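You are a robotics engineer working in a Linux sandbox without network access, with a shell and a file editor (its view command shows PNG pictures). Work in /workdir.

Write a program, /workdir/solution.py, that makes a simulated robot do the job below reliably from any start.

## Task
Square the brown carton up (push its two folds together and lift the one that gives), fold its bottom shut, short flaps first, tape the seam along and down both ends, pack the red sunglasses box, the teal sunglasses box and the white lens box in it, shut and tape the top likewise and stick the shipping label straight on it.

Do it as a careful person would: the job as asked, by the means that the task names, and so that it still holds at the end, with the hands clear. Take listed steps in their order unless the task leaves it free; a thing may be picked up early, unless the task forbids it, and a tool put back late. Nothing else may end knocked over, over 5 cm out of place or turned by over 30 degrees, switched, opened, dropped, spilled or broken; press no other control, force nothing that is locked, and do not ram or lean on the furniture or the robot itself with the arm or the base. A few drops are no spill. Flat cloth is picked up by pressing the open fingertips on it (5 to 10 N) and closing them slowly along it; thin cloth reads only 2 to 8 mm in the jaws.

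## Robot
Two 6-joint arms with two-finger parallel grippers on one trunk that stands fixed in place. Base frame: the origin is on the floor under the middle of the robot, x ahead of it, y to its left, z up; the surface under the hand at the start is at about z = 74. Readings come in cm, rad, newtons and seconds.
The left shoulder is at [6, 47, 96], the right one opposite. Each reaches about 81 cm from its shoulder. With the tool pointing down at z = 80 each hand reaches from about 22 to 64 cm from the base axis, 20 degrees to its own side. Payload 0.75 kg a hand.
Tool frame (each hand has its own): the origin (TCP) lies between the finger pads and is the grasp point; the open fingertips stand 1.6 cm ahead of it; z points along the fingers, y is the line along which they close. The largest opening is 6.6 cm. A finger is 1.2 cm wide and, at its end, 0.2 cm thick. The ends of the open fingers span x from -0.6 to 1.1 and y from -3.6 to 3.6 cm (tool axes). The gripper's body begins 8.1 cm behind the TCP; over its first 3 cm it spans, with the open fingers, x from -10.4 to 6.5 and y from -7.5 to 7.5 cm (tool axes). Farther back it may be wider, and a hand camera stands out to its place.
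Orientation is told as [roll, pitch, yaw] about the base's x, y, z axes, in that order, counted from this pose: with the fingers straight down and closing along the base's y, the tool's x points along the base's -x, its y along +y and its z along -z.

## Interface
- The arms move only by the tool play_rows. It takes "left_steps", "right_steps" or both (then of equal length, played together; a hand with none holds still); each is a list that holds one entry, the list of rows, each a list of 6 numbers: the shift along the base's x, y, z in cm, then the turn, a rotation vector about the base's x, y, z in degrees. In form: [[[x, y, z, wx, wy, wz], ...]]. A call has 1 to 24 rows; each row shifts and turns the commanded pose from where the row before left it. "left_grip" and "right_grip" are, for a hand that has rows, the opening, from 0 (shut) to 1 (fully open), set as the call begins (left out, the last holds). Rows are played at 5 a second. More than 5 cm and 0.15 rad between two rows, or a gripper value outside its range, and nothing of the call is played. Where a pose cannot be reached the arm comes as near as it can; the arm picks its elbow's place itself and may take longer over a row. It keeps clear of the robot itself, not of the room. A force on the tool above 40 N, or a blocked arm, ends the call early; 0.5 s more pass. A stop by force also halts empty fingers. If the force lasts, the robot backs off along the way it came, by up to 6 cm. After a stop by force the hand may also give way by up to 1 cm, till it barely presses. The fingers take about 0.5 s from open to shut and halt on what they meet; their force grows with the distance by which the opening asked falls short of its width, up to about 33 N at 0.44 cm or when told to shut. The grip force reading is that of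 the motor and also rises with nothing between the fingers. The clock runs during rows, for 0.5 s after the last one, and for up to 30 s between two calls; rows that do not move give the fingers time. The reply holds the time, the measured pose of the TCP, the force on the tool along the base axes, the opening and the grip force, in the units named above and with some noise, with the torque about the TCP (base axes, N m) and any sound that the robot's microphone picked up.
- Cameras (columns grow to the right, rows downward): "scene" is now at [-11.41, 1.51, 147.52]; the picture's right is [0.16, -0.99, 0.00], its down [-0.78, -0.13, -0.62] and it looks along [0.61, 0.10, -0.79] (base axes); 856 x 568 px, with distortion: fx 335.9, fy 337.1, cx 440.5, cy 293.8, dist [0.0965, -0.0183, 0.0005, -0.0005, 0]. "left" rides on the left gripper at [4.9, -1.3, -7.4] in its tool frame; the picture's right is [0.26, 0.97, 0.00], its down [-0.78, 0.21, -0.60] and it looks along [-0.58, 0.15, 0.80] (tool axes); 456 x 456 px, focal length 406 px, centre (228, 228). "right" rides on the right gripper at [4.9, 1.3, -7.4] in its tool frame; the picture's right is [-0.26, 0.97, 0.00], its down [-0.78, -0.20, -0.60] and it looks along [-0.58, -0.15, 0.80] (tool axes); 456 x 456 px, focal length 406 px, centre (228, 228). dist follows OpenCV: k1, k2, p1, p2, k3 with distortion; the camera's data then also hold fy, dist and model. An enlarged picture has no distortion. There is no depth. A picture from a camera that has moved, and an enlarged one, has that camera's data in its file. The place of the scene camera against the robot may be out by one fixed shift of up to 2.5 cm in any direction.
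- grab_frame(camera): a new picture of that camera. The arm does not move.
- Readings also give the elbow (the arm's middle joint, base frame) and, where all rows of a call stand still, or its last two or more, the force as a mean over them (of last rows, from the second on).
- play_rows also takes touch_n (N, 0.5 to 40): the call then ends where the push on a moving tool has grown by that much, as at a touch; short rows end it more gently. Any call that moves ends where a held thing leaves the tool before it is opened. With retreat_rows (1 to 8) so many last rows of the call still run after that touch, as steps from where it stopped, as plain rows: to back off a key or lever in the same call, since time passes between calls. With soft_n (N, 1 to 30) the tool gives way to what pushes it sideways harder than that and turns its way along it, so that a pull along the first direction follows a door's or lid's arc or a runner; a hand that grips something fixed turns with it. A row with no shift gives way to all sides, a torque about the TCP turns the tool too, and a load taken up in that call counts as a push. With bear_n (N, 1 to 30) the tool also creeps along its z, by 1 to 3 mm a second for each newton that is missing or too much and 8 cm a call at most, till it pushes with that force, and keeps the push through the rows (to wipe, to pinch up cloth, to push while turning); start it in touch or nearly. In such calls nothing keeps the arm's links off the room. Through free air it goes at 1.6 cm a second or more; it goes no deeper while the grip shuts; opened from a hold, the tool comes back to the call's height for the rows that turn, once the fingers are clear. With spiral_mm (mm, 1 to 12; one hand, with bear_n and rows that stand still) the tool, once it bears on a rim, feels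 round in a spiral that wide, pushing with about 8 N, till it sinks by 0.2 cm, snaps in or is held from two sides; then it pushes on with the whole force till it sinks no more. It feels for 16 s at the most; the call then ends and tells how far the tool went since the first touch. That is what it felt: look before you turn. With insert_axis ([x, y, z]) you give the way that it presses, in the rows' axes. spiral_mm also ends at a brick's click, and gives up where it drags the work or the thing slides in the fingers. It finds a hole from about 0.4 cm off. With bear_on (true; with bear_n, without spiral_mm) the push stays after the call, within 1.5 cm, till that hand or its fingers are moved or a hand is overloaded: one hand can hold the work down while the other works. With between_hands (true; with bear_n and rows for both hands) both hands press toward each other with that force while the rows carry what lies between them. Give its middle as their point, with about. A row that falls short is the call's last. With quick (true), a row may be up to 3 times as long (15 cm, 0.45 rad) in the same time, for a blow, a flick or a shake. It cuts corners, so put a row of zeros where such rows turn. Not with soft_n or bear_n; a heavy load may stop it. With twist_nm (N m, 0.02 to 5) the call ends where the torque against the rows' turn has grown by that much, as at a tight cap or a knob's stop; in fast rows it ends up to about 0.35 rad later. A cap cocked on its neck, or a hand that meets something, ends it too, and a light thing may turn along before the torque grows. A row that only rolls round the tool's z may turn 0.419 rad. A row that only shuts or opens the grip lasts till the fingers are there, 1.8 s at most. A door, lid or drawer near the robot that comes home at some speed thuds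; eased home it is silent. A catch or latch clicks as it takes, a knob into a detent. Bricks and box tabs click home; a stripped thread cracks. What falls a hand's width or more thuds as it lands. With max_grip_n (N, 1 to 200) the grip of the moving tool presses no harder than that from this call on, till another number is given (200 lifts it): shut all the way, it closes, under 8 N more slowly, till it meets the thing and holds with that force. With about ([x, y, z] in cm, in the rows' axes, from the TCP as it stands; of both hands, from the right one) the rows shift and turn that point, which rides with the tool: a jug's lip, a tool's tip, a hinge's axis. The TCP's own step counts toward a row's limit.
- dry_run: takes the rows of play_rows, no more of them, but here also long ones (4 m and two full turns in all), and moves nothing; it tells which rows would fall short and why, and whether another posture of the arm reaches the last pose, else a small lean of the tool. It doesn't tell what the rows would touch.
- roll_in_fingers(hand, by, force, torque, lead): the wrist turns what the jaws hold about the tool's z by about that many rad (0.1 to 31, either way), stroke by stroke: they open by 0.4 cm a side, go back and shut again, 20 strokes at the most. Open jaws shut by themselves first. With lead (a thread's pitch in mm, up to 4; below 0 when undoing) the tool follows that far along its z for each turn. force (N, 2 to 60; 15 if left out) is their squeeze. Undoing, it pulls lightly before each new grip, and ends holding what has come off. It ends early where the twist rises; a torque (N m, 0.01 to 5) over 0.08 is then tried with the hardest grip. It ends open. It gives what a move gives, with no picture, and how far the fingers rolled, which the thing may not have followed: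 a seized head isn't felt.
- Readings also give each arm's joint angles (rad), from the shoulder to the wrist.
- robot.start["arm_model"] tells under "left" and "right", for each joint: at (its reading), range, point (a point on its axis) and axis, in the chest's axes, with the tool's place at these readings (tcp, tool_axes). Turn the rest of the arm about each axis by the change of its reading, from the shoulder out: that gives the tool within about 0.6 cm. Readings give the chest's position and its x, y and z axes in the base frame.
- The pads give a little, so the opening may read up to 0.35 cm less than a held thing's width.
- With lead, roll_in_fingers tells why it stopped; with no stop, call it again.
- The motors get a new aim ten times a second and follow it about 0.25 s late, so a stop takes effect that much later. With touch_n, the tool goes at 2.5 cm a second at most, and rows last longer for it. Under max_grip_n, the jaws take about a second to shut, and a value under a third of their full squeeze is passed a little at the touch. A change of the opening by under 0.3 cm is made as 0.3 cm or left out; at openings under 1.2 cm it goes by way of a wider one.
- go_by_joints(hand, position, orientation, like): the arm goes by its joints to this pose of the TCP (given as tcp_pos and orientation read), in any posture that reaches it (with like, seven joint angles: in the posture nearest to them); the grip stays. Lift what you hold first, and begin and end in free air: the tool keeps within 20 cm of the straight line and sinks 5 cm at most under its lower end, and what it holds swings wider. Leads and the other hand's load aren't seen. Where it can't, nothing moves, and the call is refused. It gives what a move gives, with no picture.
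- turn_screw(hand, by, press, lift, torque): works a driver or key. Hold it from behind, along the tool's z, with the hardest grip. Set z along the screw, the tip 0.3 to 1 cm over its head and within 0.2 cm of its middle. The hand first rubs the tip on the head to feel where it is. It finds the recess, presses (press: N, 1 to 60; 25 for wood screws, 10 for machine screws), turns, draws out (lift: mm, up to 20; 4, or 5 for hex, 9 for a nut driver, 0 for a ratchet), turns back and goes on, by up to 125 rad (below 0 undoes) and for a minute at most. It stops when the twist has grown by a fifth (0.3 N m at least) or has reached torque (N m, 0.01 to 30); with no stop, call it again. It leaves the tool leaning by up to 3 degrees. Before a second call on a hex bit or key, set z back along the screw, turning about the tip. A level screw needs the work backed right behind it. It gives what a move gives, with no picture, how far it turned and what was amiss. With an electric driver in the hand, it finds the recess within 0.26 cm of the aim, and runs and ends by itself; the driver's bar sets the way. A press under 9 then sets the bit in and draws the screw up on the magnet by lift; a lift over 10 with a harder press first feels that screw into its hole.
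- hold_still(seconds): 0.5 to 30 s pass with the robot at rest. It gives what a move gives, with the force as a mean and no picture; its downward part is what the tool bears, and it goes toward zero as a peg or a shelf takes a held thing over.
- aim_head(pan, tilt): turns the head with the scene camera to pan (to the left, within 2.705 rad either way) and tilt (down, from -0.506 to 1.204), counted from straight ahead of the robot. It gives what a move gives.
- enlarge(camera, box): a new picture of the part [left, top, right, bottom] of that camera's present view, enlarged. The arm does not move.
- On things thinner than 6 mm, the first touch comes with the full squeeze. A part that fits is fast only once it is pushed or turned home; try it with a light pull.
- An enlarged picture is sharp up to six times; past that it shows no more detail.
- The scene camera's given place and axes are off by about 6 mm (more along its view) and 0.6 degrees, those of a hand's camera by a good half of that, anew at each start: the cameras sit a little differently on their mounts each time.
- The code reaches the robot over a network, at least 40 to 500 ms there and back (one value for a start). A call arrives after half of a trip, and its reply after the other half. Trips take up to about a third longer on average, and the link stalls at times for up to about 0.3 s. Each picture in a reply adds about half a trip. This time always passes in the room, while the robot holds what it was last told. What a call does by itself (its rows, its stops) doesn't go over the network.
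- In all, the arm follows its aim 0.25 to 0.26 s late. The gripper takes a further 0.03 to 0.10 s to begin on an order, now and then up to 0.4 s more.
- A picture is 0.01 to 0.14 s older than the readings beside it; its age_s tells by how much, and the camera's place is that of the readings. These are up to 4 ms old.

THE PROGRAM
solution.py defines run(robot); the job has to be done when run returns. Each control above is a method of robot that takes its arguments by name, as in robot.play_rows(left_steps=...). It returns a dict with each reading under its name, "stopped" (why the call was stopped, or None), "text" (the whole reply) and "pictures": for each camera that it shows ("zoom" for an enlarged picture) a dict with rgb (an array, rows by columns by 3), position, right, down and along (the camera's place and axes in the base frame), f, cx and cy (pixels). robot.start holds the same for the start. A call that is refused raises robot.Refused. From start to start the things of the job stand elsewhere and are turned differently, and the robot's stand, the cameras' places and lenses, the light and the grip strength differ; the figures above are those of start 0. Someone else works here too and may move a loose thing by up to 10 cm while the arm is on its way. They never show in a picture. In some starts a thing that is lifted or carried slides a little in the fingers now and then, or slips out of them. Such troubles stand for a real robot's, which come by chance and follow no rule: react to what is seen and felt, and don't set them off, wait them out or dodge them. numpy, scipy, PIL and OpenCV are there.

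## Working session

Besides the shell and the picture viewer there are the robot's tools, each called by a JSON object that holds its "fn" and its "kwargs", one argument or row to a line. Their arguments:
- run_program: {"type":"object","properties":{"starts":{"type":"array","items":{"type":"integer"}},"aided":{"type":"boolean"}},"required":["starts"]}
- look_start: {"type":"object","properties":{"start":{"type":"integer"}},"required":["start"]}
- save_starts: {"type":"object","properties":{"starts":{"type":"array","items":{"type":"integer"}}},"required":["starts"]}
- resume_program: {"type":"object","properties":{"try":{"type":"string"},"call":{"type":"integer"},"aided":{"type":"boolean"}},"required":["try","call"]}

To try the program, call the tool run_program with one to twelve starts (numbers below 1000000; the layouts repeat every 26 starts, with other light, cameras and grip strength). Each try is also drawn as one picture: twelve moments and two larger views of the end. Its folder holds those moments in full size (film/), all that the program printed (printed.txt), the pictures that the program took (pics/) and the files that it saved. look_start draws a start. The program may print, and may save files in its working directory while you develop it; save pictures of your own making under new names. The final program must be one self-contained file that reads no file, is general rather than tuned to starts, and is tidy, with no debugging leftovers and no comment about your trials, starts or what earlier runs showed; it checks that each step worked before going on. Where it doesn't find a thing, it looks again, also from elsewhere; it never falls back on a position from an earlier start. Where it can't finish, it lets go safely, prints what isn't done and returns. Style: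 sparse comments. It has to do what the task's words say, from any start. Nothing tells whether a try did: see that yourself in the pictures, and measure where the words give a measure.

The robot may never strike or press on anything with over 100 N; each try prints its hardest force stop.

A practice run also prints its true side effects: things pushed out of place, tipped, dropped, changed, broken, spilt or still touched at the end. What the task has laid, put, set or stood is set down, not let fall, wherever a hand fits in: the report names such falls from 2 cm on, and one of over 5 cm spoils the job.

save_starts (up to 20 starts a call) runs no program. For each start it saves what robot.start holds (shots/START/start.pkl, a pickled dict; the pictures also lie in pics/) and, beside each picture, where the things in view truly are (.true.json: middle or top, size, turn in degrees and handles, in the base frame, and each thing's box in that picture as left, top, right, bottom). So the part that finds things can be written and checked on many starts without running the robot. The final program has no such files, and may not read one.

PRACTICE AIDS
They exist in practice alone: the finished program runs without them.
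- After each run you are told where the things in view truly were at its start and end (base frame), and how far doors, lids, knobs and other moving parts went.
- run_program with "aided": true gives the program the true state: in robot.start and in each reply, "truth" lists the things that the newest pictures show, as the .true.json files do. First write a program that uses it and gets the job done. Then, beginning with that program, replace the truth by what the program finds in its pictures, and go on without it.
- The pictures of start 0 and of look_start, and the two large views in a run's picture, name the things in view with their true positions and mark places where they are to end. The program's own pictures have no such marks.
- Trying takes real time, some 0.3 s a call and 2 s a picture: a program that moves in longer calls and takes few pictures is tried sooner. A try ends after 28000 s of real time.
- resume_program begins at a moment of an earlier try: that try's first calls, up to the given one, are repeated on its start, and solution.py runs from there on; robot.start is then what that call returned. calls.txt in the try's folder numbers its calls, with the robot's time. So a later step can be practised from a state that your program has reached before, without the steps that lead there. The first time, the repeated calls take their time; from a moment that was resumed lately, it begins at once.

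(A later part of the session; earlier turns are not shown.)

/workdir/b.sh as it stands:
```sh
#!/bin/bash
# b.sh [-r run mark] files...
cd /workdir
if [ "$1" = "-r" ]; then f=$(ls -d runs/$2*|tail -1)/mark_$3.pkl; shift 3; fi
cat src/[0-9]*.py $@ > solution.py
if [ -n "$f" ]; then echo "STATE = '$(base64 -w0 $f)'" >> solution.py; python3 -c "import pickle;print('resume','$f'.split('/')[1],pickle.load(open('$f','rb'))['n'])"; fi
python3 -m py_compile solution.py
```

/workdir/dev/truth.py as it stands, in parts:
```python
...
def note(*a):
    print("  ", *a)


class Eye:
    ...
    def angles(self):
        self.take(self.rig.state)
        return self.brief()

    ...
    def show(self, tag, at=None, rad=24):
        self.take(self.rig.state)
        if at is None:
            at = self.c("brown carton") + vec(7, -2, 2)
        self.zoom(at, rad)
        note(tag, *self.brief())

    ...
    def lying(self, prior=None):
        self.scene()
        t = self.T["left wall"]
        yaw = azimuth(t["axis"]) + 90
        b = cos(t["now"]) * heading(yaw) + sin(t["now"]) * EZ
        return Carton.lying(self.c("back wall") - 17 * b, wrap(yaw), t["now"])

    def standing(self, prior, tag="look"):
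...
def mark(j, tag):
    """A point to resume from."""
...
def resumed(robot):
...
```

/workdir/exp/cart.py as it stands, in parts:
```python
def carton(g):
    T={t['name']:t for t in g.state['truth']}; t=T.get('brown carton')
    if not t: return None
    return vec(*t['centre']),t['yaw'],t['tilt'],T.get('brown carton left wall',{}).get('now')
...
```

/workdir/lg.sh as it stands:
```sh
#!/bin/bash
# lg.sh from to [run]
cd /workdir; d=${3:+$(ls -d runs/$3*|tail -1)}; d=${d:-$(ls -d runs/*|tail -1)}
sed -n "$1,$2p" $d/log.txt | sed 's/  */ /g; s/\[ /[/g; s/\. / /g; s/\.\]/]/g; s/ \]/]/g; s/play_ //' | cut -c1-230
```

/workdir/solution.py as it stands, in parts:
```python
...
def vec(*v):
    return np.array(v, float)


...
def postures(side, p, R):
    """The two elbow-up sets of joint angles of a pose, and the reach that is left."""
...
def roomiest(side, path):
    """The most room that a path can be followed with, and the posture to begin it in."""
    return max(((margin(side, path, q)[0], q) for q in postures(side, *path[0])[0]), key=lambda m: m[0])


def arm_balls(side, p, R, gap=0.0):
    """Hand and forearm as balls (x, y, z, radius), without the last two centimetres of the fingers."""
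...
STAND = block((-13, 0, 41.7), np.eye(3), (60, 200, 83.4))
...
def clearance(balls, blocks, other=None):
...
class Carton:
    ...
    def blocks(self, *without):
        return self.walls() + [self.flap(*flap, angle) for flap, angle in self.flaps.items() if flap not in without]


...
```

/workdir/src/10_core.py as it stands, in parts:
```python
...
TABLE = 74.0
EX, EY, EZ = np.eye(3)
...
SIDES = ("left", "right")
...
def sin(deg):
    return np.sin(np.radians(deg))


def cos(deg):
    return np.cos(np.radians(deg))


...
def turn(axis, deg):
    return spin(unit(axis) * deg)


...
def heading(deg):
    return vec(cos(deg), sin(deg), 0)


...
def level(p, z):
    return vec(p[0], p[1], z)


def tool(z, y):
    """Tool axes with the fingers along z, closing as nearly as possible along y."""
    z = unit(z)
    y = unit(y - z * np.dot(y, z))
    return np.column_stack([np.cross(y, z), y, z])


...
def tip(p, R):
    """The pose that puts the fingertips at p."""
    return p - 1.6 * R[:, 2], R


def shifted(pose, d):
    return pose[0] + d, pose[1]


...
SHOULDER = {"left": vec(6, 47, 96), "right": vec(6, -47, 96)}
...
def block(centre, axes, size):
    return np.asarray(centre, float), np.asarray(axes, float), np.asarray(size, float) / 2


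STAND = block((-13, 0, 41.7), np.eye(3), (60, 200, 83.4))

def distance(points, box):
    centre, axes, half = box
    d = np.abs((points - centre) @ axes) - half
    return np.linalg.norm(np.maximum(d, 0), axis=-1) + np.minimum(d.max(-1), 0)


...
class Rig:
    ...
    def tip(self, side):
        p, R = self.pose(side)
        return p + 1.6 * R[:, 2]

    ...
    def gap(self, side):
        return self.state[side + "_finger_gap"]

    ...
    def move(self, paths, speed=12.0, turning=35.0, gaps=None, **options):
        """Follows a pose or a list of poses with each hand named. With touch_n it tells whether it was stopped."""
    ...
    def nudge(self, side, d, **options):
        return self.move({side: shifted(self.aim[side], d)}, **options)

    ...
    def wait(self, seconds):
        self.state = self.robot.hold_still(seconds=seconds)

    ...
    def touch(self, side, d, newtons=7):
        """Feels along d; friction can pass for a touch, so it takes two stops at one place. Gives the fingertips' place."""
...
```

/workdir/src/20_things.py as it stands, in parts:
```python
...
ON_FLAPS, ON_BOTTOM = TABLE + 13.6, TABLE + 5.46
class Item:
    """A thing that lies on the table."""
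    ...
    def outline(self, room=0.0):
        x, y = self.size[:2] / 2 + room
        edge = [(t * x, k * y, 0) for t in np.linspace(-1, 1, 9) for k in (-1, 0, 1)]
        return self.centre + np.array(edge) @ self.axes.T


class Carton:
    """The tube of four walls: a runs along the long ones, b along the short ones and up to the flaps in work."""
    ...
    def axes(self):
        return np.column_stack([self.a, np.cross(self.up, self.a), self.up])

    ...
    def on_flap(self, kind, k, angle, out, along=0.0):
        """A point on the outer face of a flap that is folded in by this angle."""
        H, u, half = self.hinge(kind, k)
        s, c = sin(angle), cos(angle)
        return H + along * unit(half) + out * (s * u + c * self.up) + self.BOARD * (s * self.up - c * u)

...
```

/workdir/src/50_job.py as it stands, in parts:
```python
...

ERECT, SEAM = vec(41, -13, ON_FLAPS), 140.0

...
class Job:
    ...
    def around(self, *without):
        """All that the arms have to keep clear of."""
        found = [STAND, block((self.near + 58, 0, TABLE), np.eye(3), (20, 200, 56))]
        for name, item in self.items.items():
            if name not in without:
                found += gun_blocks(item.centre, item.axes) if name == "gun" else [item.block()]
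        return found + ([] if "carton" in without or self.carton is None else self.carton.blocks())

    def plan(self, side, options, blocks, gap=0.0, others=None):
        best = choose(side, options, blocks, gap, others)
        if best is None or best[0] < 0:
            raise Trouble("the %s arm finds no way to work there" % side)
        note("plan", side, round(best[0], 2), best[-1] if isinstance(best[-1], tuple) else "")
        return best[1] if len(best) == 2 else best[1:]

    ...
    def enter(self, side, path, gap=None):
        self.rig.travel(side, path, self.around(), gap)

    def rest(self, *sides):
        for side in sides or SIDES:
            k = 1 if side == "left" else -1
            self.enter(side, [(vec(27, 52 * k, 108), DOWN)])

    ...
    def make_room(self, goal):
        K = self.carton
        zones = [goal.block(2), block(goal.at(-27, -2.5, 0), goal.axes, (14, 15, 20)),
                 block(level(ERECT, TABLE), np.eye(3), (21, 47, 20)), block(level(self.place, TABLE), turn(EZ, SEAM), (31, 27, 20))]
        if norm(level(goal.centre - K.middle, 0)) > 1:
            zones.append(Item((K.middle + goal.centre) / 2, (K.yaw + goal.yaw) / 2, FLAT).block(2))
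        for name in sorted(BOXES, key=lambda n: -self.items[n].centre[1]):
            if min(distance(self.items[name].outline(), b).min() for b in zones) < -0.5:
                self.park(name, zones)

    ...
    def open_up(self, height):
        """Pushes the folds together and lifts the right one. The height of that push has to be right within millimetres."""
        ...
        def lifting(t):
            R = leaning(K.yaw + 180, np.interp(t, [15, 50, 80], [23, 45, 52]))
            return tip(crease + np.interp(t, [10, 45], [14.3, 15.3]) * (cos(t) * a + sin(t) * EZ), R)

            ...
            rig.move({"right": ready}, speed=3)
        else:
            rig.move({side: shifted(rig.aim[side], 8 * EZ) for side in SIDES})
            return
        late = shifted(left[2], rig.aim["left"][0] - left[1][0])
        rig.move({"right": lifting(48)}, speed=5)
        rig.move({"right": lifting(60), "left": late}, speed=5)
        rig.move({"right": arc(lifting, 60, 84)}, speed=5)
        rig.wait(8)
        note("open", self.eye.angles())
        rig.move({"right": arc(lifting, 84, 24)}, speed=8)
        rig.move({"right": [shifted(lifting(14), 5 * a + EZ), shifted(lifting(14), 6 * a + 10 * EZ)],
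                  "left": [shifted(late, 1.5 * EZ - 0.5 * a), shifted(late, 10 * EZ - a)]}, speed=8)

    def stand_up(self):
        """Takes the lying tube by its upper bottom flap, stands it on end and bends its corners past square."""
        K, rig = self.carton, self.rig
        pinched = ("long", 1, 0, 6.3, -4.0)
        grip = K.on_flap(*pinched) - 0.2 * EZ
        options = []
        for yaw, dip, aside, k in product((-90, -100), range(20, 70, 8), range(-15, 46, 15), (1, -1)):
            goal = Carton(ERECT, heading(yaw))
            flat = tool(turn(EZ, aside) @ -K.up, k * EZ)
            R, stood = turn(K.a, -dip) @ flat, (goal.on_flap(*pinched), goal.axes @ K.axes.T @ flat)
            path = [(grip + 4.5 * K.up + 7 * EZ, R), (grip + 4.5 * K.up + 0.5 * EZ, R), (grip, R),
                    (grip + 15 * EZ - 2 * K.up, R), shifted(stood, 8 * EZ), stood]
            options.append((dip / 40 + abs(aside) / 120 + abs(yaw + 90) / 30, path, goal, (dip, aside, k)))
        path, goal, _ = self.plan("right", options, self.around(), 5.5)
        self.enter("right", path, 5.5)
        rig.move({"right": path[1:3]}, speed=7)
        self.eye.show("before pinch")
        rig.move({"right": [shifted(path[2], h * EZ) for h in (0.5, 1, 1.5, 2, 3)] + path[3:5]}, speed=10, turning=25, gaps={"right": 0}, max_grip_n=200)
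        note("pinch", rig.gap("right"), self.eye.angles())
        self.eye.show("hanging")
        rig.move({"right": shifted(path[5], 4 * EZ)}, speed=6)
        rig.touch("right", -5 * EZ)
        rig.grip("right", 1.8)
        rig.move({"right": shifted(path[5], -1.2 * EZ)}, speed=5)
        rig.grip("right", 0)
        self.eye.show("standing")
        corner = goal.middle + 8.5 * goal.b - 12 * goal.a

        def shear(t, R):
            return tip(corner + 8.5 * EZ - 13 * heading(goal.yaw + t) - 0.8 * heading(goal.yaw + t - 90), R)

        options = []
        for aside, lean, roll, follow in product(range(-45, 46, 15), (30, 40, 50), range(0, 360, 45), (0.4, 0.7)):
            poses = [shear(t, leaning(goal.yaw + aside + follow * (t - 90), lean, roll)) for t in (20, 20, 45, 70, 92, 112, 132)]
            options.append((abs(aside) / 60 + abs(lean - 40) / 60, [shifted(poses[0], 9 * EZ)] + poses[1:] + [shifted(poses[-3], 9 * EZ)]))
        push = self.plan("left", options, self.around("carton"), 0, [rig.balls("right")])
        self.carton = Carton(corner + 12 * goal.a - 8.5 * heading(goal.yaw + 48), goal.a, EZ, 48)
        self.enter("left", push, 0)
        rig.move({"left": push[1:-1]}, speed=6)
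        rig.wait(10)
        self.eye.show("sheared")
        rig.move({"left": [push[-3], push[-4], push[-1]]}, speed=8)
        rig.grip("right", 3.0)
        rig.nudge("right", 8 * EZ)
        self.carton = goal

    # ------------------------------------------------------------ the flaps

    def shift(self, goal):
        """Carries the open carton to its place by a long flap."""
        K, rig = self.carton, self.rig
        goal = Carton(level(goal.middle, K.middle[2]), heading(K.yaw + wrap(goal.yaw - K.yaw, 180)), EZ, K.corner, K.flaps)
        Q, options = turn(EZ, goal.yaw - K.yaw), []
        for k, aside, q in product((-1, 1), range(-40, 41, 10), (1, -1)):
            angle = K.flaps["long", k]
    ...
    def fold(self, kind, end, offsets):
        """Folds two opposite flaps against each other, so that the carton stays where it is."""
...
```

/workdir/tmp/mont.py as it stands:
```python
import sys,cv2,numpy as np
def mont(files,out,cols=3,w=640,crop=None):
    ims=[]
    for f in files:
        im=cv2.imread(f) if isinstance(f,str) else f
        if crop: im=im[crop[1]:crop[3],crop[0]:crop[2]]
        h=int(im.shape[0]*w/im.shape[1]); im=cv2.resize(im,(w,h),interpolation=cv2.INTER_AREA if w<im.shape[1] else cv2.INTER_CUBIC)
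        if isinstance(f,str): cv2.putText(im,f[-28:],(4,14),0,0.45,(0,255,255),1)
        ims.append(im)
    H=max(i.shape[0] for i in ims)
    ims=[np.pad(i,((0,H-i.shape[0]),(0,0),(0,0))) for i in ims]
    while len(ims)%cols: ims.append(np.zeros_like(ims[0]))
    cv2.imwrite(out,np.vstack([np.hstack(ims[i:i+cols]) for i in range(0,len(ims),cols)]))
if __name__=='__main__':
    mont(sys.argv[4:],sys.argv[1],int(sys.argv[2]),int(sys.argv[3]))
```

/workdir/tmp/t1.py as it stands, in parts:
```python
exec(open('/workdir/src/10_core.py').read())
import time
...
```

View /workdir/tmp/m.png

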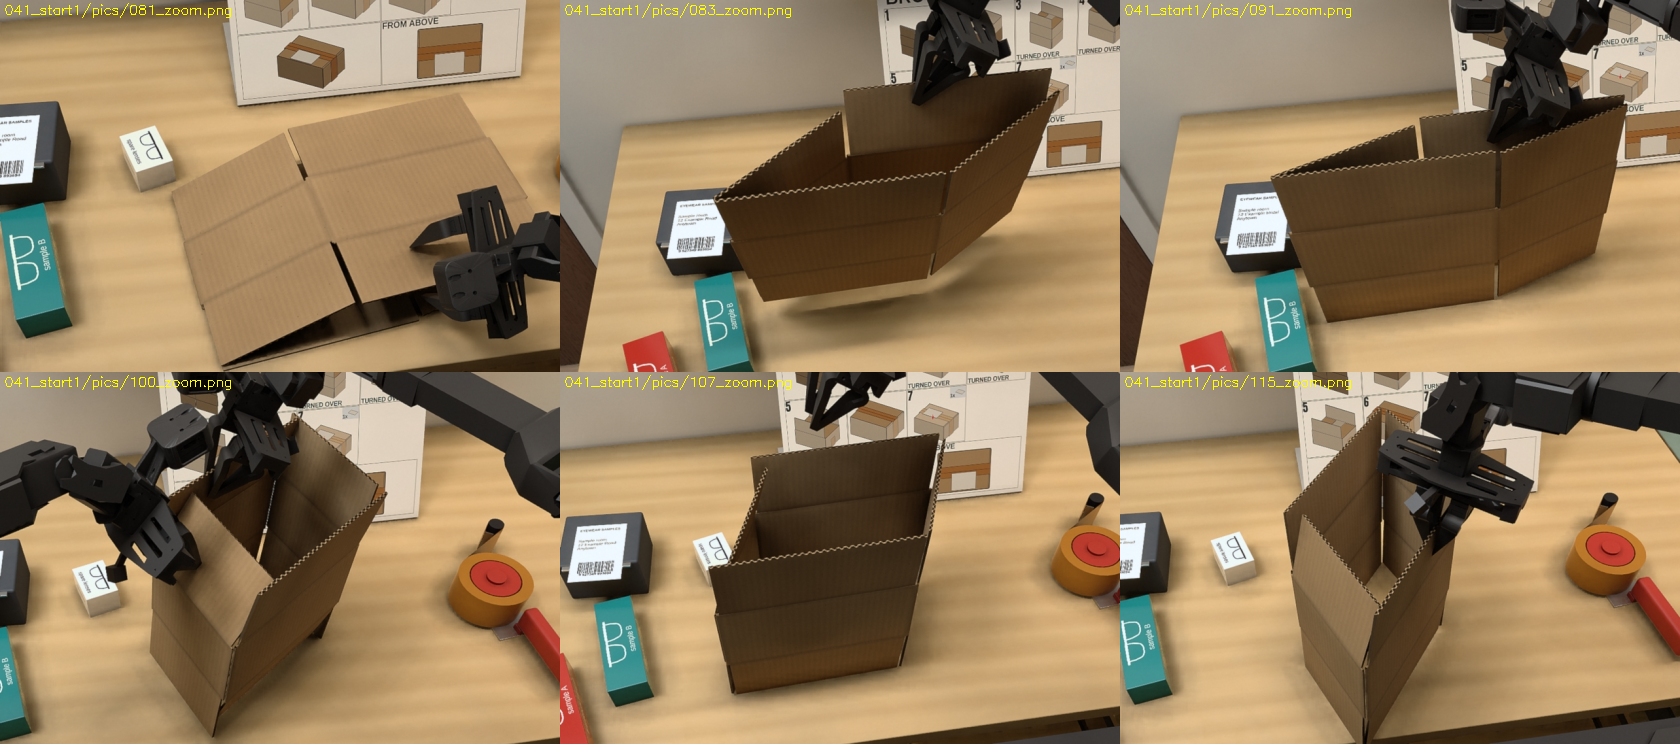

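```bash
cd /workdir
python3 - <<'EOF'
s=open('src/50_job.py').read()
s=s.replace('''        rig.move({"right": [shifted(lifting(14), 5 * a + EZ), shifted(lifting(14), 6 * a + 10 * EZ)],
                  "left": [shifted(late, 1.5 * EZ - 0.5 * a), shifted(late, 10 * EZ - a)]}, speed=8)
''','''        rig.move({"right": [shifted(lifting(14), 5 * a + EZ), shifted(lifting(14), 6 * a + 10 * EZ)]}, speed=8)
''')
s=s.replace("        rig.wait(8)\n","        rig.wait(3)\n")
i=s.index("    def stand_up("); j=s.index("    # ------------------------------------------------------------ the flaps")
s=s[:i]+'''    def stand_up(self):
        """Takes the lying tube by its upper bottom flap, bends its corners past square and stands it on end."""
        K, rig = self.carton, self.rig
        a, n, along, out = K.a, K.up, -1.5, 5.6
        foot = K.foot + min(0.0, (rig.tip("left") - K.foot) @ a + 12.5) * a
        grip = K.on_flap("long", 1, 0, out, along) - 0.2 * EZ

        def held(t, dip, flat):
            crease = Carton.lying(foot, K.yaw, t).on_flap("long", 1, 0, 0, along) - 0.2 * EZ
            return crease + out * (cos(dip) * n + sin(dip) * EZ), turn(a, -dip) @ flat

        options = []
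        for yaw, dip, aside, k, low in product((-90, -100), range(20, 70, 8), range(-15, 46, 15), (1, -1), (8, 20)):
            goal = Carton(ERECT, heading(yaw))
            flat = tool(turn(EZ, aside) @ -n, k * EZ)
            R, stood = turn(a, -dip) @ flat, (goal.on_flap("long", 1, 0, out, along), goal.axes @ K.axes.T @ flat)
            path = [(grip + 5 * n + 7 * EZ, R), (grip + 5 * n + 0.5 * EZ, R), (grip, R), held(50, low + 8, flat), held(88, low, flat),
                    held(131, low, flat), shifted(held(100, low, flat), 6 * EZ), shifted(stood, 9 * EZ - 4 * goal.b), stood]
            options.append((dip / 50 + low / 40 + abs(aside) / 120 + abs(yaw + 90) / 30, path, goal, flat, (dip, low, aside, k)))
        path, goal, flat, (dip, low, *_) = self.plan("right", options, self.around(), 5.5)
        self.enter("right", path, 5.5)
        rig.move({"right": path[1:3]}, speed=7)
        self.eye.show("before pinch")
        rig.move({"right": held(K.corner, dip, flat)}, speed=4, gaps={"right": 0}, max_grip_n=200)
        note("pinch", rig.gap("right"), self.eye.angles())
        rig.move({"right": [held(36, (dip + low + 8) / 2, flat), path[3]] + [shifted(held(t, low, flat), h * EZ) for t, h in ((65, 0.5), (78, 1), (86, 1.5))]}, speed=6)
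        self.eye.show("raised")
        rig.touch("right", -3.5 * EZ, 5)
        sink = rig.aim["right"][0] - held(86, low, flat)[0] - 0.3 * EZ
        self.eye.show("pressed")
        rig.move({"left": [shifted(rig.aim["left"], 1.5 * EZ - a), shifted(rig.aim["left"], 10 * EZ - 8 * a)]})
        self.rest("left")
        rig.move({"right": [shifted(held(t, low, flat), sink) for t in (95, 105, 115)] + [held(t, low, flat) for t in (123, 130)]}, speed=5)
        rig.wait(10)
        self.eye.show("sheared")
        rig.move({"right": [held(115, low, flat), path[6], path[7]]}, speed=10, turning=25)
        self.eye.show("hanging")
        rig.move({"right": shifted(path[8], 2.5 * EZ)}, speed=6)
        rig.touch("right", -4 * EZ)
        self.eye.show("standing")
        rig.grip("right", 3.0)
        rig.nudge("right", 7 * EZ)
        self.carton = goal

'''+s[j:]
open('src/50_job.py','w').write(s)
EOF
cat > dev/t2.py <<'EOF'


def run(robot):
    j = resumed(robot); g = j.rig
    j.open_up(0.33); j.carton = j.eye.lying(); mark(j, "lying")
    assert j.carton.corner > 10
    j.stand_up()
    j.carton = j.eye.standing(j.carton); mark(j, "standing")
    assert abs(j.carton.corner - 90) < 20
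    j.shift(Carton(j.place, heading(SEAM)))
    j.carton = j.eye.standing(j.carton); mark(j, "placed"); print(j.carton.middle, j.carton.yaw, j.carton.corner)
    off = np.clip((90 - j.carton.corner) / 10, -1, 1)
    pose = j.fold("short", 98, [(0, -off, off)])
    g.wait(10); j.eye.show("held"); mark(j, "short")
    g.move({s: [pose[s](70), pose[s](45, 4, 1), shifted(pose[s](10, 4, 1), 6 * EZ)] for s in SIDES}, speed=6)
    j.carton = j.eye.standing(j.carton); mark(j, "shorts")
    pose = j.fold("long", 100, [(0, -4, 1), (0.2, -5, 3), (0.4, -6, 4)])
EOF
sed -i 's/S.Carton.lying(K.foot,K.yaw,21); j.rest(.left.)/S.Carton.lying(K.foot,K.yaw,23)/' tmp/off1.py
./b.sh -r 039 flat dev/truth.py dev/t2.py; python3 tmp/off1.py 0 1 2 4 5 6 8 10 11 | grep -E "==|TROUB|plan right .*\(|!!"
```

```text
resume 039_start1 24
== start 0
   plan right 1.12 (20, 8, 15, -1)
== start 1
TROUBLE the right arm finds no way to work there
== start 2
   plan right 0.9 (28, 8, 15, -1)
== start 4
   plan right 0.78 (28, 8, 15, -1)
== start 5
   plan right 0.86 (20, 8, 15, -1)
== start 6
   plan right 0.9 (28, 8, 15, -1)
== start 8
TROUBLE the right arm finds no way to work there
== start 10
   plan right 0.06 (20, 8, 30, -1)
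== start 11
   plan right 1.0 (20, 8, 15, -1)
```

```bash
cd /workdir && cat > tmp/p4.py <<'EOF'
import sys,time; sys.path[:0]=['/workdir','/workdir/tmp']
from solution import *
for (x,y,yaw) in [(47,-10,-74),(47,-20,-76),(48,-26,-81),(45,-24,-64),(50,-14,-90),(50,-28,-101),(44.5,-20,-82)]:
    a=heading(yaw); K=Carton.lying(vec(x,y,0)-8.5*a,yaw,23); n=K.up; along,out=-1.5,5.6
    grip=K.on_flap('long',1,0,out,along)-.2*EZ
    def held(t,dip,flat):
        crease=Carton.lying(K.foot,K.yaw,t).on_flap("long",1,0,0,along)-.2*EZ
        return crease+out*(cos(dip)*n+sin(dip)*EZ),turn(a,-dip)@flat
    res=[]
    for gy,dip,aside,k,low in product((-90,-105),range(20,70,8),range(-15,46,15),(1,-1),(8,20,32)):
        goal=Carton(ERECT,heading(gy)); flat=tool(turn(EZ,aside)@-n,k*EZ)
        R,stood=turn(a,-dip)@flat,(goal.on_flap("long",1,0,out,along),goal.axes@K.axes.T@flat)
        path=[(grip+5*n+7*EZ,R),(grip+5*n+.5*EZ,R),(grip,R),held(50,low+8,flat),held(88,low,flat),held(131,low,flat),shifted(held(100,low,flat),6*EZ),shifted(stood,9*EZ-4*goal.b),stood]
        cs=min(clearance(arm_balls('right',*p,5.5),[STAND]) for p in path); cc=min(clearance(arm_balls('right',*p,5.5),K.blocks()) for p in path[:3])
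        if min(cs,cc)<0: continue
        ms=[round(roomiest('right',path[:i])[0]) for i in (3,6,7,9)]
        res.append((min(cs*10,cc*10,ms[-1]),gy,dip,aside,k,low,round(float(cs),1),round(float(cc),1),ms))
    print(x,y,yaw); [print('   ',r[1:]) for r in sorted(res,reverse=True)[:3]]
    for asd in (15,30,45):
        for k in (1,-1):
            rr=[r for r in res if r[3]==asd and r[4]==k]
            if rr: print('      best',max(rr)[1:])
EOF
python3 tmp/p4.py
```

```text
47 -10 -74
    (-90, 20, 15, -1, 32, 1.4, 1.3, [27, 21, 13, 13])
    (-90, 20, 15, -1, 20, 1.4, 1.3, [27, 27, 27, 13])
    (-90, 20, 15, -1, 8, 1.4, 1.3, [27, 26, 26, 13])
      best (-105, 44, 15, 1, 32, 4.8, 0.2, [34, 34, 34, -15])
      best (-90, 20, 15, -1, 32, 1.4, 1.3, [27, 21, 13, 13])
      best (-105, 44, 30, 1, 32, 5.4, 0.3, [32, 32, 32, -29])
      best (-105, 44, 30, -1, 32, 5.6, 0.2, [32, 32, 30, -59])
47 -20 -76
    (-90, 20, 15, -1, 32, 1.1, 1.3, [13, 13, 13, -4])
    (-90, 20, 15, -1, 20, 1.1, 1.3, [13, 13, 13, -4])
    (-90, 20, 15, -1, 8, 1.1, 1.3, [13, 13, 13, -4])
      best (-105, 44, 15, 1, 32, 4.3, 0.2, [20, 20, 20, -15])
      best (-90, 20, 15, -1, 32, 1.1, 1.3, [13, 13, 13, -4])
      best (-105, 44, 30, 1, 32, 5.4, 0.3, [22, 22, 22, -29])
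      best (-105, 44, 30, -1, 8, 3.6, 0.2, [22, 22, 22, -59])
48 -26 -81
    (-90, 20, 15, -1, 32, 0.9, 1.3, [9, 9, 9, -9])
    (-90, 20, 15, -1, 20, 0.9, 1.3, [9, 9, 9, -9])
    (-90, 20, 15, -1, 8, 0.9, 1.3, [9, 9, 9, -9])
      best (-105, 44, 15, 1, 32, 4.2, 0.2, [16, 16, 16, -15])
      best (-90, 20, 15, -1, 32, 0.9, 1.3, [9, 9, 9, -9])
      best (-105, 44, 30, 1, 20, 5.1, 0.3, [19, 19, 19, -29])
      best (-105, 44, 30, -1, 8, 3.7, 0.2, [19, 19, 19, -59])
45 -24 -64
    (-90, 36, 30, -1, 32, 5.2, 0.3, [24, 24, 24, 20])
    (-90, 36, 30, -1, 20, 2.3, 0.3, [24, 23, 23, 20])
    (-90, 36, 30, -1, 8, 0.7, 0.3, [24, 20, 20, 20])
      best (-105, 44, 15, 1, 32, 5.4, 0.2, [20, 20, 20, -15])
      best (-105, 68, 15, -1, 20, 2.0, 0.0, [32, 21, 21, -50])
      best (-90, 44, 30, 1, 32, 5.3, 0.3, [27, 15, 9, -7])
      best (-90, 36, 30, -1, 32, 5.2, 0.3, [24, 24, 24, 20])
50 -14 -90
    (-90, 20, 15, -1, 32, 0.9, 1.3, [34, 26, 26, 15])
    (-90, 20, 15, -1, 20, 0.9, 1.3, [34, 23, 23, 15])
    (-90, 20, 15, -1, 8, 0.9, 1.3, [34, 17, 17, 15])
      best (-105, 44, 15, 1, 32, 4.7, 0.2, [38, 26, 26, -15])
      best (-90, 20, 15, -1, 32, 0.9, 1.3, [34, 26, 26, 15])
      best (-105, 44, 30, 1, 32, 5.2, 0.3, [32, 32, 32, -29])
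      best (-90, 36, 30, -1, 32, 5.0, 0.3, [30, 30, 18, 3])
50 -28 -101
    (-90, 28, 15, -1, 32, 2.7, 0.9, [20, 20, 20, 15])
    (-90, 28, 15, -1, 20, 2.7, 0.9, [20, 20, 20, 15])
    (-90, 28, 15, -1, 8, 2.7, 0.9, [20, 20, 20, 15])
      best (-105, 44, 15, 1, 32, 3.7, 0.2, [23, 23, 23, -15])
      best (-90, 28, 15, -1, 32, 2.7, 0.9, [20, 20, 20, 15])
      best (-105, 44, 30, 1, 32, 3.8, 0.3, [18, 18, 18, -29])
      best (-90, 28, 30, -1, 32, 2.2, 0.1, [14, 14, 14, 2])
44.5 -20 -82
    (-90, 44, 15, -1, 32, 0.6, 0.2, [18, 18, 16, 10])
    (-90, 44, 15, -1, 20, 0.6, 0.2, [18, 18, 18, 10])
    (-90, 44, 15, -1, 8, 0.6, 0.2, [18, 18, 18, 10])
      best (-105, 44, 15, 1, 32, 0.6, 0.2, [18, 18, 18, -15])
      best (-90, 44, 15, -1, 32, 0.6, 0.2, [18, 18, 16, 10])
      best (-105, 44, 30, 1, 32, 1.3, 0.3, [15, 15, 15, -29])
      best (-105, 44, 30, -1, 32, 1.3, 0.2, [15, 15, 15, -59])
```

```bash
cd /workdir && cat > tmp/p5.py <<'EOF'
import sys,time; sys.path[:0]=['/workdir','/workdir/tmp']
from solution import *
x,y,yaw=48,-26,-81
a=heading(yaw); K=Carton.lying(vec(x,y,0)-8.5*a,yaw,23); n=K.up; along,out=-1.5,5.6
grip=K.on_flap('long',1,0,out,along)-.2*EZ
for dip,aside,k in((20,15,-1),(36,15,-1),(36,30,-1),(36,30,1),(36,45,-1)):
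    flat=tool(turn(EZ,aside)@-n,k*EZ); R=turn(a,-dip)@flat
    for p in ((grip+5*n+7*EZ,R),(grip+5*n,R),(grip,R),(grip+10*EZ-16*a,turn(a,-10)@flat)):
        print(dip,aside,k,p[0].round(),[q.round() for q in postures('right',*p)[0]])
EOF
python3 tmp/p5.py
```

```text
20 15 -1 [ 33. -34.  88.] [array([  26.,    9.,  169., -179.,   69.,   95.]), array([ 26.,   9., 169.,   1., -69., -85.])]
20 15 -1 [ 33. -34.  81.] [array([  26.,   40.,  164., -179.,   95.,   96.]), array([ 26.,  40., 164.,   1., -95., -84.])]
20 15 -1 [ 38. -33.  81.] [array([ 21.,  35., 156., 176.,  82.,  95.]), array([ 21.,  35., 156.,  -4., -82., -85.])]
20 15 -1 [ 36. -17.  91.] [array([  61.,   17.,  144., -139.,   65.,   80.]), array([  61.,   17.,  144.,   41.,  -65., -100.])]
36 15 -1 [ 33. -34.  88.] [array([ 23., -10., 164., 173.,  30., 104.]), array([ 23., -10., 164.,  -7., -30., -76.])]
36 15 -1 [ 33. -34.  81.] [array([ 23.,  19., 164., 176.,  58., 100.]), array([ 23.,  19., 164.,  -4., -58., -80.])]
36 15 -1 [ 38. -33.  81.] [array([ 19.,  19., 155., 171.,  49., 102.]), array([ 19.,  19., 155.,  -9., -49., -78.])]
36 15 -1 [ 36. -17.  91.] [array([  61.,   17.,  144., -139.,   65.,   80.]), array([  61.,   17.,  144.,   41.,  -65., -100.])]
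36 30 -1 [ 33. -34.  88.] [array([  3.,  -3., 162., 127.,  45., 130.]), array([  3.,  -3., 162., -53., -45., -50.])]
36 30 -1 [ 33. -34.  81.] [array([  3.,  23., 161., 140.,  62., 107.]), array([  3.,  23., 161., -40., -62., -73.])]
36 30 -1 [ 38. -33.  81.] [array([  5.,  23., 151., 138.,  55., 114.]), array([  5.,  23., 151., -42., -55., -66.])]
36 30 -1 [ 36. -17.  91.] [array([  49.,   17.,  148., -169.,   66.,   92.]), array([ 49.,  17., 148.,  11., -66., -88.])]
36 30 1 [ 33. -34.  88.] [array([  3.,  -3., 162., 127.,  45., -50.]), array([  3.,  -3., 162., -53., -45., 130.])]
36 30 1 [ 33. -34.  81.] [array([  3.,  23., 161., 140.,  62., -73.]), array([  3.,  23., 161., -40., -62., 107.])]
36 30 1 [ 38. -33.  81.] [array([  5.,  23., 151., 138.,  55., -66.]), array([  5.,  23., 151., -42., -55., 114.])]
36 30 1 [ 36. -17.  91.] [array([  49.,   17.,  148., -169.,   66.,  -88.]), array([ 49.,  17., 148.,  11., -66.,  92.])]
36 45 -1 [ 33. -34.  88.] [array([ -9.,   7., 156., 103.,  60., 136.]), array([ -9.,   7., 156., -77., -60., -44.])]
36 45 -1 [ 33. -34.  81.] [array([ -9.,  29., 154., 112.,  66., 115.]), array([ -9.,  29., 154., -68., -66., -65.])]
36 45 -1 [ 38. -33.  81.] [array([ -5.,  29., 144., 112.,  63., 124.]), array([ -5.,  29., 144., -68., -63., -56.])]
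36 45 -1 [ 36. -17.  91.] [array([ 36.,  18., 147., 161.,  69., 102.]), array([ 36.,  18., 147., -19., -69., -78.])]
```

```bash
cd /workdir && python3 - <<'EOF'
s=open('src/50_job.py').read()
s=s.replace('''        for yaw, dip, aside, k, low in product((-90, -100), range(20, 70, 8), range(-15, 46, 15), (1, -1), (8, 20)):
            goal = Carton(ERECT, heading(yaw))
''','''        fixed = self.around("carton")
        goals = [Carton(vec(x, y, ON_FLAPS), heading(yaw)) for x in (max(38, self.near + 12), 42) for y in (-13, -17, -21) for yaw in (-80, -95)]
        goals = [g for g in goals if min(distance(Item(g.middle, g.yaw, (27, 18, 4)).outline(), b).min() for b in fixed) > 1.5]
        for goal, dip, aside, k, low in product(goals, range(20, 70, 8), range(0, 46, 15), (1, -1), (8, 20)):
''')
s=s.replace("abs(aside) / 120 + abs(yaw + 90) / 30, path, goal, flat, (dip, low, aside, k)))","abs(aside) / 120 - goal.middle[1] / 40, path, goal, flat, (dip, low, aside, k, goal.middle, goal.yaw)))")
s=s.replace('''self.plan("right", options, self.around(), 5.5)''','''self.plan("right", options, self.around(), 7.5)''')
s=s.replace('''found = [STAND, block((self.near + 58''','''found = [*STAND, block((self.near + 58''')
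s=s.replace('''ERECT, SEAM = vec(41, -13, ON_FLAPS), 140.0''','''SEAM = 140.0''')
s=s.replace('''                 block(level(ERECT, TABLE), np.eye(3), (21, 47, 20)), block(level(self.place''','''                 block(level(self.place''')
open('src/50_job.py','w').write(s)
s=open('src/10_core.py').read()
s=s.replace('''STAND = block((-13, 0, 41.7), np.eye(3), (60, 200, 83.4))''','''STAND = [block((-13, 0, 41.7), np.eye(3), (60, 200, 83.4))] + [block(p - 6 * EZ, np.eye(3), (13, 13, 16)) for p in SHOULDER.values()]''')
open('src/10_core.py','w').write(s)
EOF
./b.sh -r 039 flat dev/truth.py dev/t2.py; time python3 tmp/off1.py 0 1 2 3 4 5 6 7 8 9 10 11 12 | grep -E "==|TROUB|plan right .*\(|!!"
```

```text
resume 039_start1 24
== start 0
   plan right 1.56 (28, 8, 0, -1, array([ 38. , -17. ,  87.6]), -80.0)
== start 1
   plan right 1.56 (28, 8, 0, -1, array([ 38. , -17. ,  87.6]), -80.0)
== start 2
   plan right 1.56 (28, 8, 0, -1, array([ 38. , -17. ,  87.6]), -80.0)
== start 3
TROUBLE the left arm finds no way to work there
== start 4
   plan right 1.56 (28, 8, 0, -1, array([ 38. , -17. ,  87.6]), -80.0)
== start 5
   plan right 1.43 (28, 8, 15, -1, array([ 41. , -13. ,  87.6]), -95.0)
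== start 6
   plan right 1.43 (28, 8, 15, -1, array([ 38. , -13. ,  87.6]), -80.0)
== start 7
TROUBLE no room for the white box
== start 8
   plan right 1.49 (36, 8, 0, -1, array([ 38. , -17. ,  87.6]), -80.0)
== start 9
TROUBLE no room for the white box
== start 10
   plan right 0.54 (44, 8, 30, -1, array([ 38. , -13. ,  87.6]), -80.0)
== start 11
   plan right 1.56 (28, 8, 0, -1, array([ 38. , -17. ,  87.6]), -80.0)
== start 12
TROUBLE no room for the red box
real	1m3.769s
user	1m1.241s
sys	0m0.168s
```

{"fn": "resume_program", "kwargs": {
  "try": "039_start1",
  "call": 24,
  "aided": true
}}

```text
start 1: the program crashed; ended at 155 s after 48 calls; force stops 0; side effects: none; picture: runs/042_start1/film.png
truly, at the start (base frame, cm): brown carton middle [34.7, -12.3, 74.2], turned -76.0 degrees; red sunglasses box middle [41.1, 8.3, 76.1], turned 13.0 degrees; brown carton inside top [30.4, -13.4, 82.8], turned -76.0 degrees; teal sunglasses box middle [43.6, 19.9, 76.1], turned 9.0 degrees; white lens box middle [59.5, 5.6, 76.0], turned -164.0 degrees; shipping label middle [58.3, 22.5, 81.5], turned -93.0 degrees; brown carton left wall middle [33.9, -8.9, 74.9], turned to 2.0 degrees (shut 90.0, open 0.0); brown carton left bottom flap middle [25.2, -11.1, 74.9], turned to 0.0 degrees (shut 90.0, open 0.0); brown carton front bottom flap middle [25.6, -14.6, 74.2], turned to 0.0 degrees (shut 90.0, open 0.0); brown carton left top flap middle [42.6, -6.7, 74.9], turned to 0.0 degrees (shut 90.0, open 0.0); brown carton back wall middle [39.0, -28.7, 75.2], turned to 178.0 degrees (shut 90.0, open 0.0); brown carton back bottom flap middle [29.9, -31.1, 75.2], turned to 0.0 degrees (shut 90.0, open 0.0); brown carton front top flap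 middle [43.8, -10.0, 74.2], turned to 0.0 degrees (shut 90.0, open 0.0); brown carton back top flap middle [48.1, -26.4, 75.2], turned to 0.0 degrees (shut 90.0, open 0.0); label feeder middle [60.9, 22.4, 77.7], turned -93.0 degrees
truly, at the end (base frame, cm): brown carton middle [35.1, -4.5, 87.6], turned -79.0 degrees; red sunglasses box middle [34.0, 30.2, 76.1], turned 16.0 degrees; brown carton inside top [43.7, -2.9, 92.1], turned -79.0 degrees; teal sunglasses box middle [42.8, 26.4, 76.1], turned 11.0 degrees; white lens box middle [60.3, 6.0, 76.0], turned -169.0 degrees; shipping label middle [58.3, 22.5, 81.9], turned -93.0 degrees; brown carton back bottom flap middle [49.4, -15.3, 96.9], turned to -12.6 degrees (shut 90.0, open 0.0); brown carton right bottom flap middle [43.9, -21.9, 96.6], turned to -0.0 degrees (shut 90.0, open 0.0); brown carton front bottom flap middle [35.2, -4.5, 97.0], turned to 0.4 degrees (shut 90.0, open 0.0); brown carton back wall middle [48.5, -15.4, 87.6], turned to 140.9 degrees (shut 90.0, open 0.0); brown carton right wall middle [43.9, -21.9, 87.6], turned to 39.1 degrees (shut 90.0, open 0.0); brown carton left bottom flap middle [39.7, 1.9, 96.6], turned to 1.3 degrees (shut 90.0, open 0.0); brown carton left wall middle [39.7, 1.9, 87.6], turned to 39.1 degrees (shut 90.0, open 0.0); brown carton back top flap middle [48.5, -15.4, 78.3], turned to 0.2 degrees (shut 90.0, open 0.0); brown carton right top flap middle [44.0, -21.9, 78.7], turned to 1.0 degrees (shut 90.0, open 0.0); brown carton front top flap middle [35.2, -4.5, 78.3], turned to 0.7 degrees (shut 90.0, open 0.0)
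truly, parts that move: brown carton left wall turns from 90 (shut) to 0 (open) degrees: 2 at the start, 2 to 85.2 on the way, 39.1 at the end; brown carton left bottom flap turns from 90 (shut) to 0 (open) degrees: 0 at the start, 0 to 2.9 on the way, 1.3 at the end; brown carton front bottom flap turns from 90 (shut) to 0 (open) degrees: 0 at the start, 0 to 0.4 on the way, 0.4 at the end; brown carton left top flap turns from 90 (shut) to 0 (open) degrees: 0 at the start, -1 to 0 on the way, -0.6 at the end; brown carton back wall turns from 90 (shut) to 0 (open) degrees: 178 at the start, 94.9 to 178 on the way, 140.9 at the end; brown carton back bottom flap turns from 90 (shut) to 0 (open) degrees: 0 at the start, -39.5 to 0 on the way, -12.6 at the end; brown carton front top flap turns from 90 (shut) to 0 (open) degrees: 0 at the start, 0 to 2.3 on the way, 0.7 at the end; brown carton back top flap turns from 90 (shut) to 0 (open) degrees: 0 at the start, -0.3 to 0.2 on the way, 0.2 at the end
   plan left 2.0 
   push 0.02 2.02
   push 0.37 2.38
   lift 1.03 ({'leftwall': 30}, [43.0, -10.4, 74.3], -83.0, 0)
   open ({'leftwall': 80}, [43.1, -10.5, 74.4], -82.0, 1)
MARK lying 48
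   plan right 0.98 (52, 8, 0, -1, array([ 38. , -17. ,  87.6]), -80.0)
   before pinch {'leftwall': 24} [42.7, -10.7, 74.3] -82.0 1
   pinch 0.65 ({'backB': -40, 'leftwall': 15}, [43.6, -10.3, 74.6], -81.0, 2)
   raised {'backB': -8, 'leftB': 3, 'leftwall': 80} [44.2, -10.4, 75.3] -79.0 5
   pressed {'backB': -6, 'leftwall': 85} [44.9, -10.4, 74.2] -79.0 0
   sheared {'backB': -9, 'leftwall': 48} [41.8, 11.0, 74.2] -79.0 0
   hanging {'backB': -17, 'leftwall': 51} [29.0, -7.1, 92.0] -79.0 74
   standing {'backB': -9, 'leftwall': 39} [33.8, -4.9, 87.6] -79.0 83
Traceback (most recent call last):
  File "solution.py", line 947, in run
    j.stand_up()
    ~~~~~~~~~~^^
  File "solution.py", line 721, in stand_up
    rig.nudge("right", 7 * EZ)
    ~~~~~~~~~^^^^^^^^^^^^^^^^^
  File "solution.py", line 277, in nudge
    return self.move({side: shifted(self.aim[side], d)}, **options)
           ~~~~~~~~~^^^^^^^^^^^^^^^^^^^^^^^^^^^^^^^^^^^^^^^^^^^^^^^
  File "solution.py", line 269, in move
    raise Trouble(self.state["stopped"] or "a pose is out of reach")
<run_path>.Trouble: a pose is out of reach
```

```bash
cd /workdir && ./lg.sh 25 50 | cut -c1-150; python3 tmp/mont.py tmp/m.png 3 560 $(ls runs/042_start1/pics/*zoom.png | tail -6)
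```

```text
MARK lying
25 {'right_grip': 0.83} R d[-16.5 17.9 -1.1] tip[30.2 -26.8 87.1] F[2 3 -1] g5.5 
26 R d[5 0.7 -7] tip[34.7 -26.4 80.5] F[-1 -2 1] g5.5 
27 enlar {'camera': 'scene'} 
28 {'right_grip': 0.0, 'max_grip_n': 200} R d[2.1 0.3 4.4] tip[36.6 -26.5 83.7] F[-2 -4 -1] g0.7 
29 R d[-4 14 8] tip[34 -12.3 93.8] F[-3 -7 2] g0.3 
30 enlar {'camera': 'scene'} 
31 {'touch_n': 5} R d[0 0 -4.1] tip[34 -12.3 92.2] F[-1 -1 3] g0.3 STOP stopped in row 7 (right hand): the force on the tool changed by as much as was
32 {'touch_n': 5} R d[0 0 -2.5] tip[34 -12.3 92.1] F[-1 -1 3] g0.3 STOP stopped in row 5 (right hand): the force on the tool changed by as much as was
33 enlar {'camera': 'scene'} 
34 L d[-1 7.9 10] tip[38.4 9.1 83.4] F[3 -3 -1] g0.0 
35 L d[-9.4 41.3 21.8] tip[29.7 51 106.5] F[4 -0 1] g0.0 
36 L d[-1.5 1 0.6] tip[28 52.2 107.2] F[3 -0 1] g0.0 
37 R d[-1.6 12 -4] tip[32.7 -0.7 88.4] F[0 -5 2] g0.3 
38 hold_ {'seconds': 10} L d[0 0 0] tip[27.8 52.1 107.1] F[2 1 0] g0.0 R d[0 0 0] tip[32.7 -0.5 88.3] F[0 -3 2] g0.3 
39 enlar {'camera': 'scene'} 
40 R d[11.3 -14.6 18.4] tip[42.1 -15 105.1] F[-4 -4 -4] g0.3 
41 R d[0.6 -0.4 0.5] tip[42.8 -15.4 105.6] F[-4 -4 -4] g0.3 
42 enlar {'camera': 'scene'} 
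43 R d[3.9 0.7 -6.5] tip[46.6 -14.8 99.7] F[-3 -2 2] g0.3 
44 {'touch_n': 7} R d[0 0 -4.6] tip[46.7 -14.8 99.7] F[-4 -4 -4] g0.3 STOP stopped in row 3 (right hand): the force on the tool changed by as much as 
45 {'touch_n': 7} R d[0 0 -4.6] tip[46.7 -14.8 99.7] F[-5 -4 -2] g0.3 STOP stopped in row 4 (right hand): the force on the tool changed by as much as 
46 enlar {'camera': 'scene'} 
47 {'right_grip': 0.45} R d[0 0 0] tip[46.7 -14.8 99.9] F[-5 -4 -1] g3.0 
48 R d[0 0 7] tip[46.7 -14.7 104.7] F[-1 -1 -1] g3.0 
```

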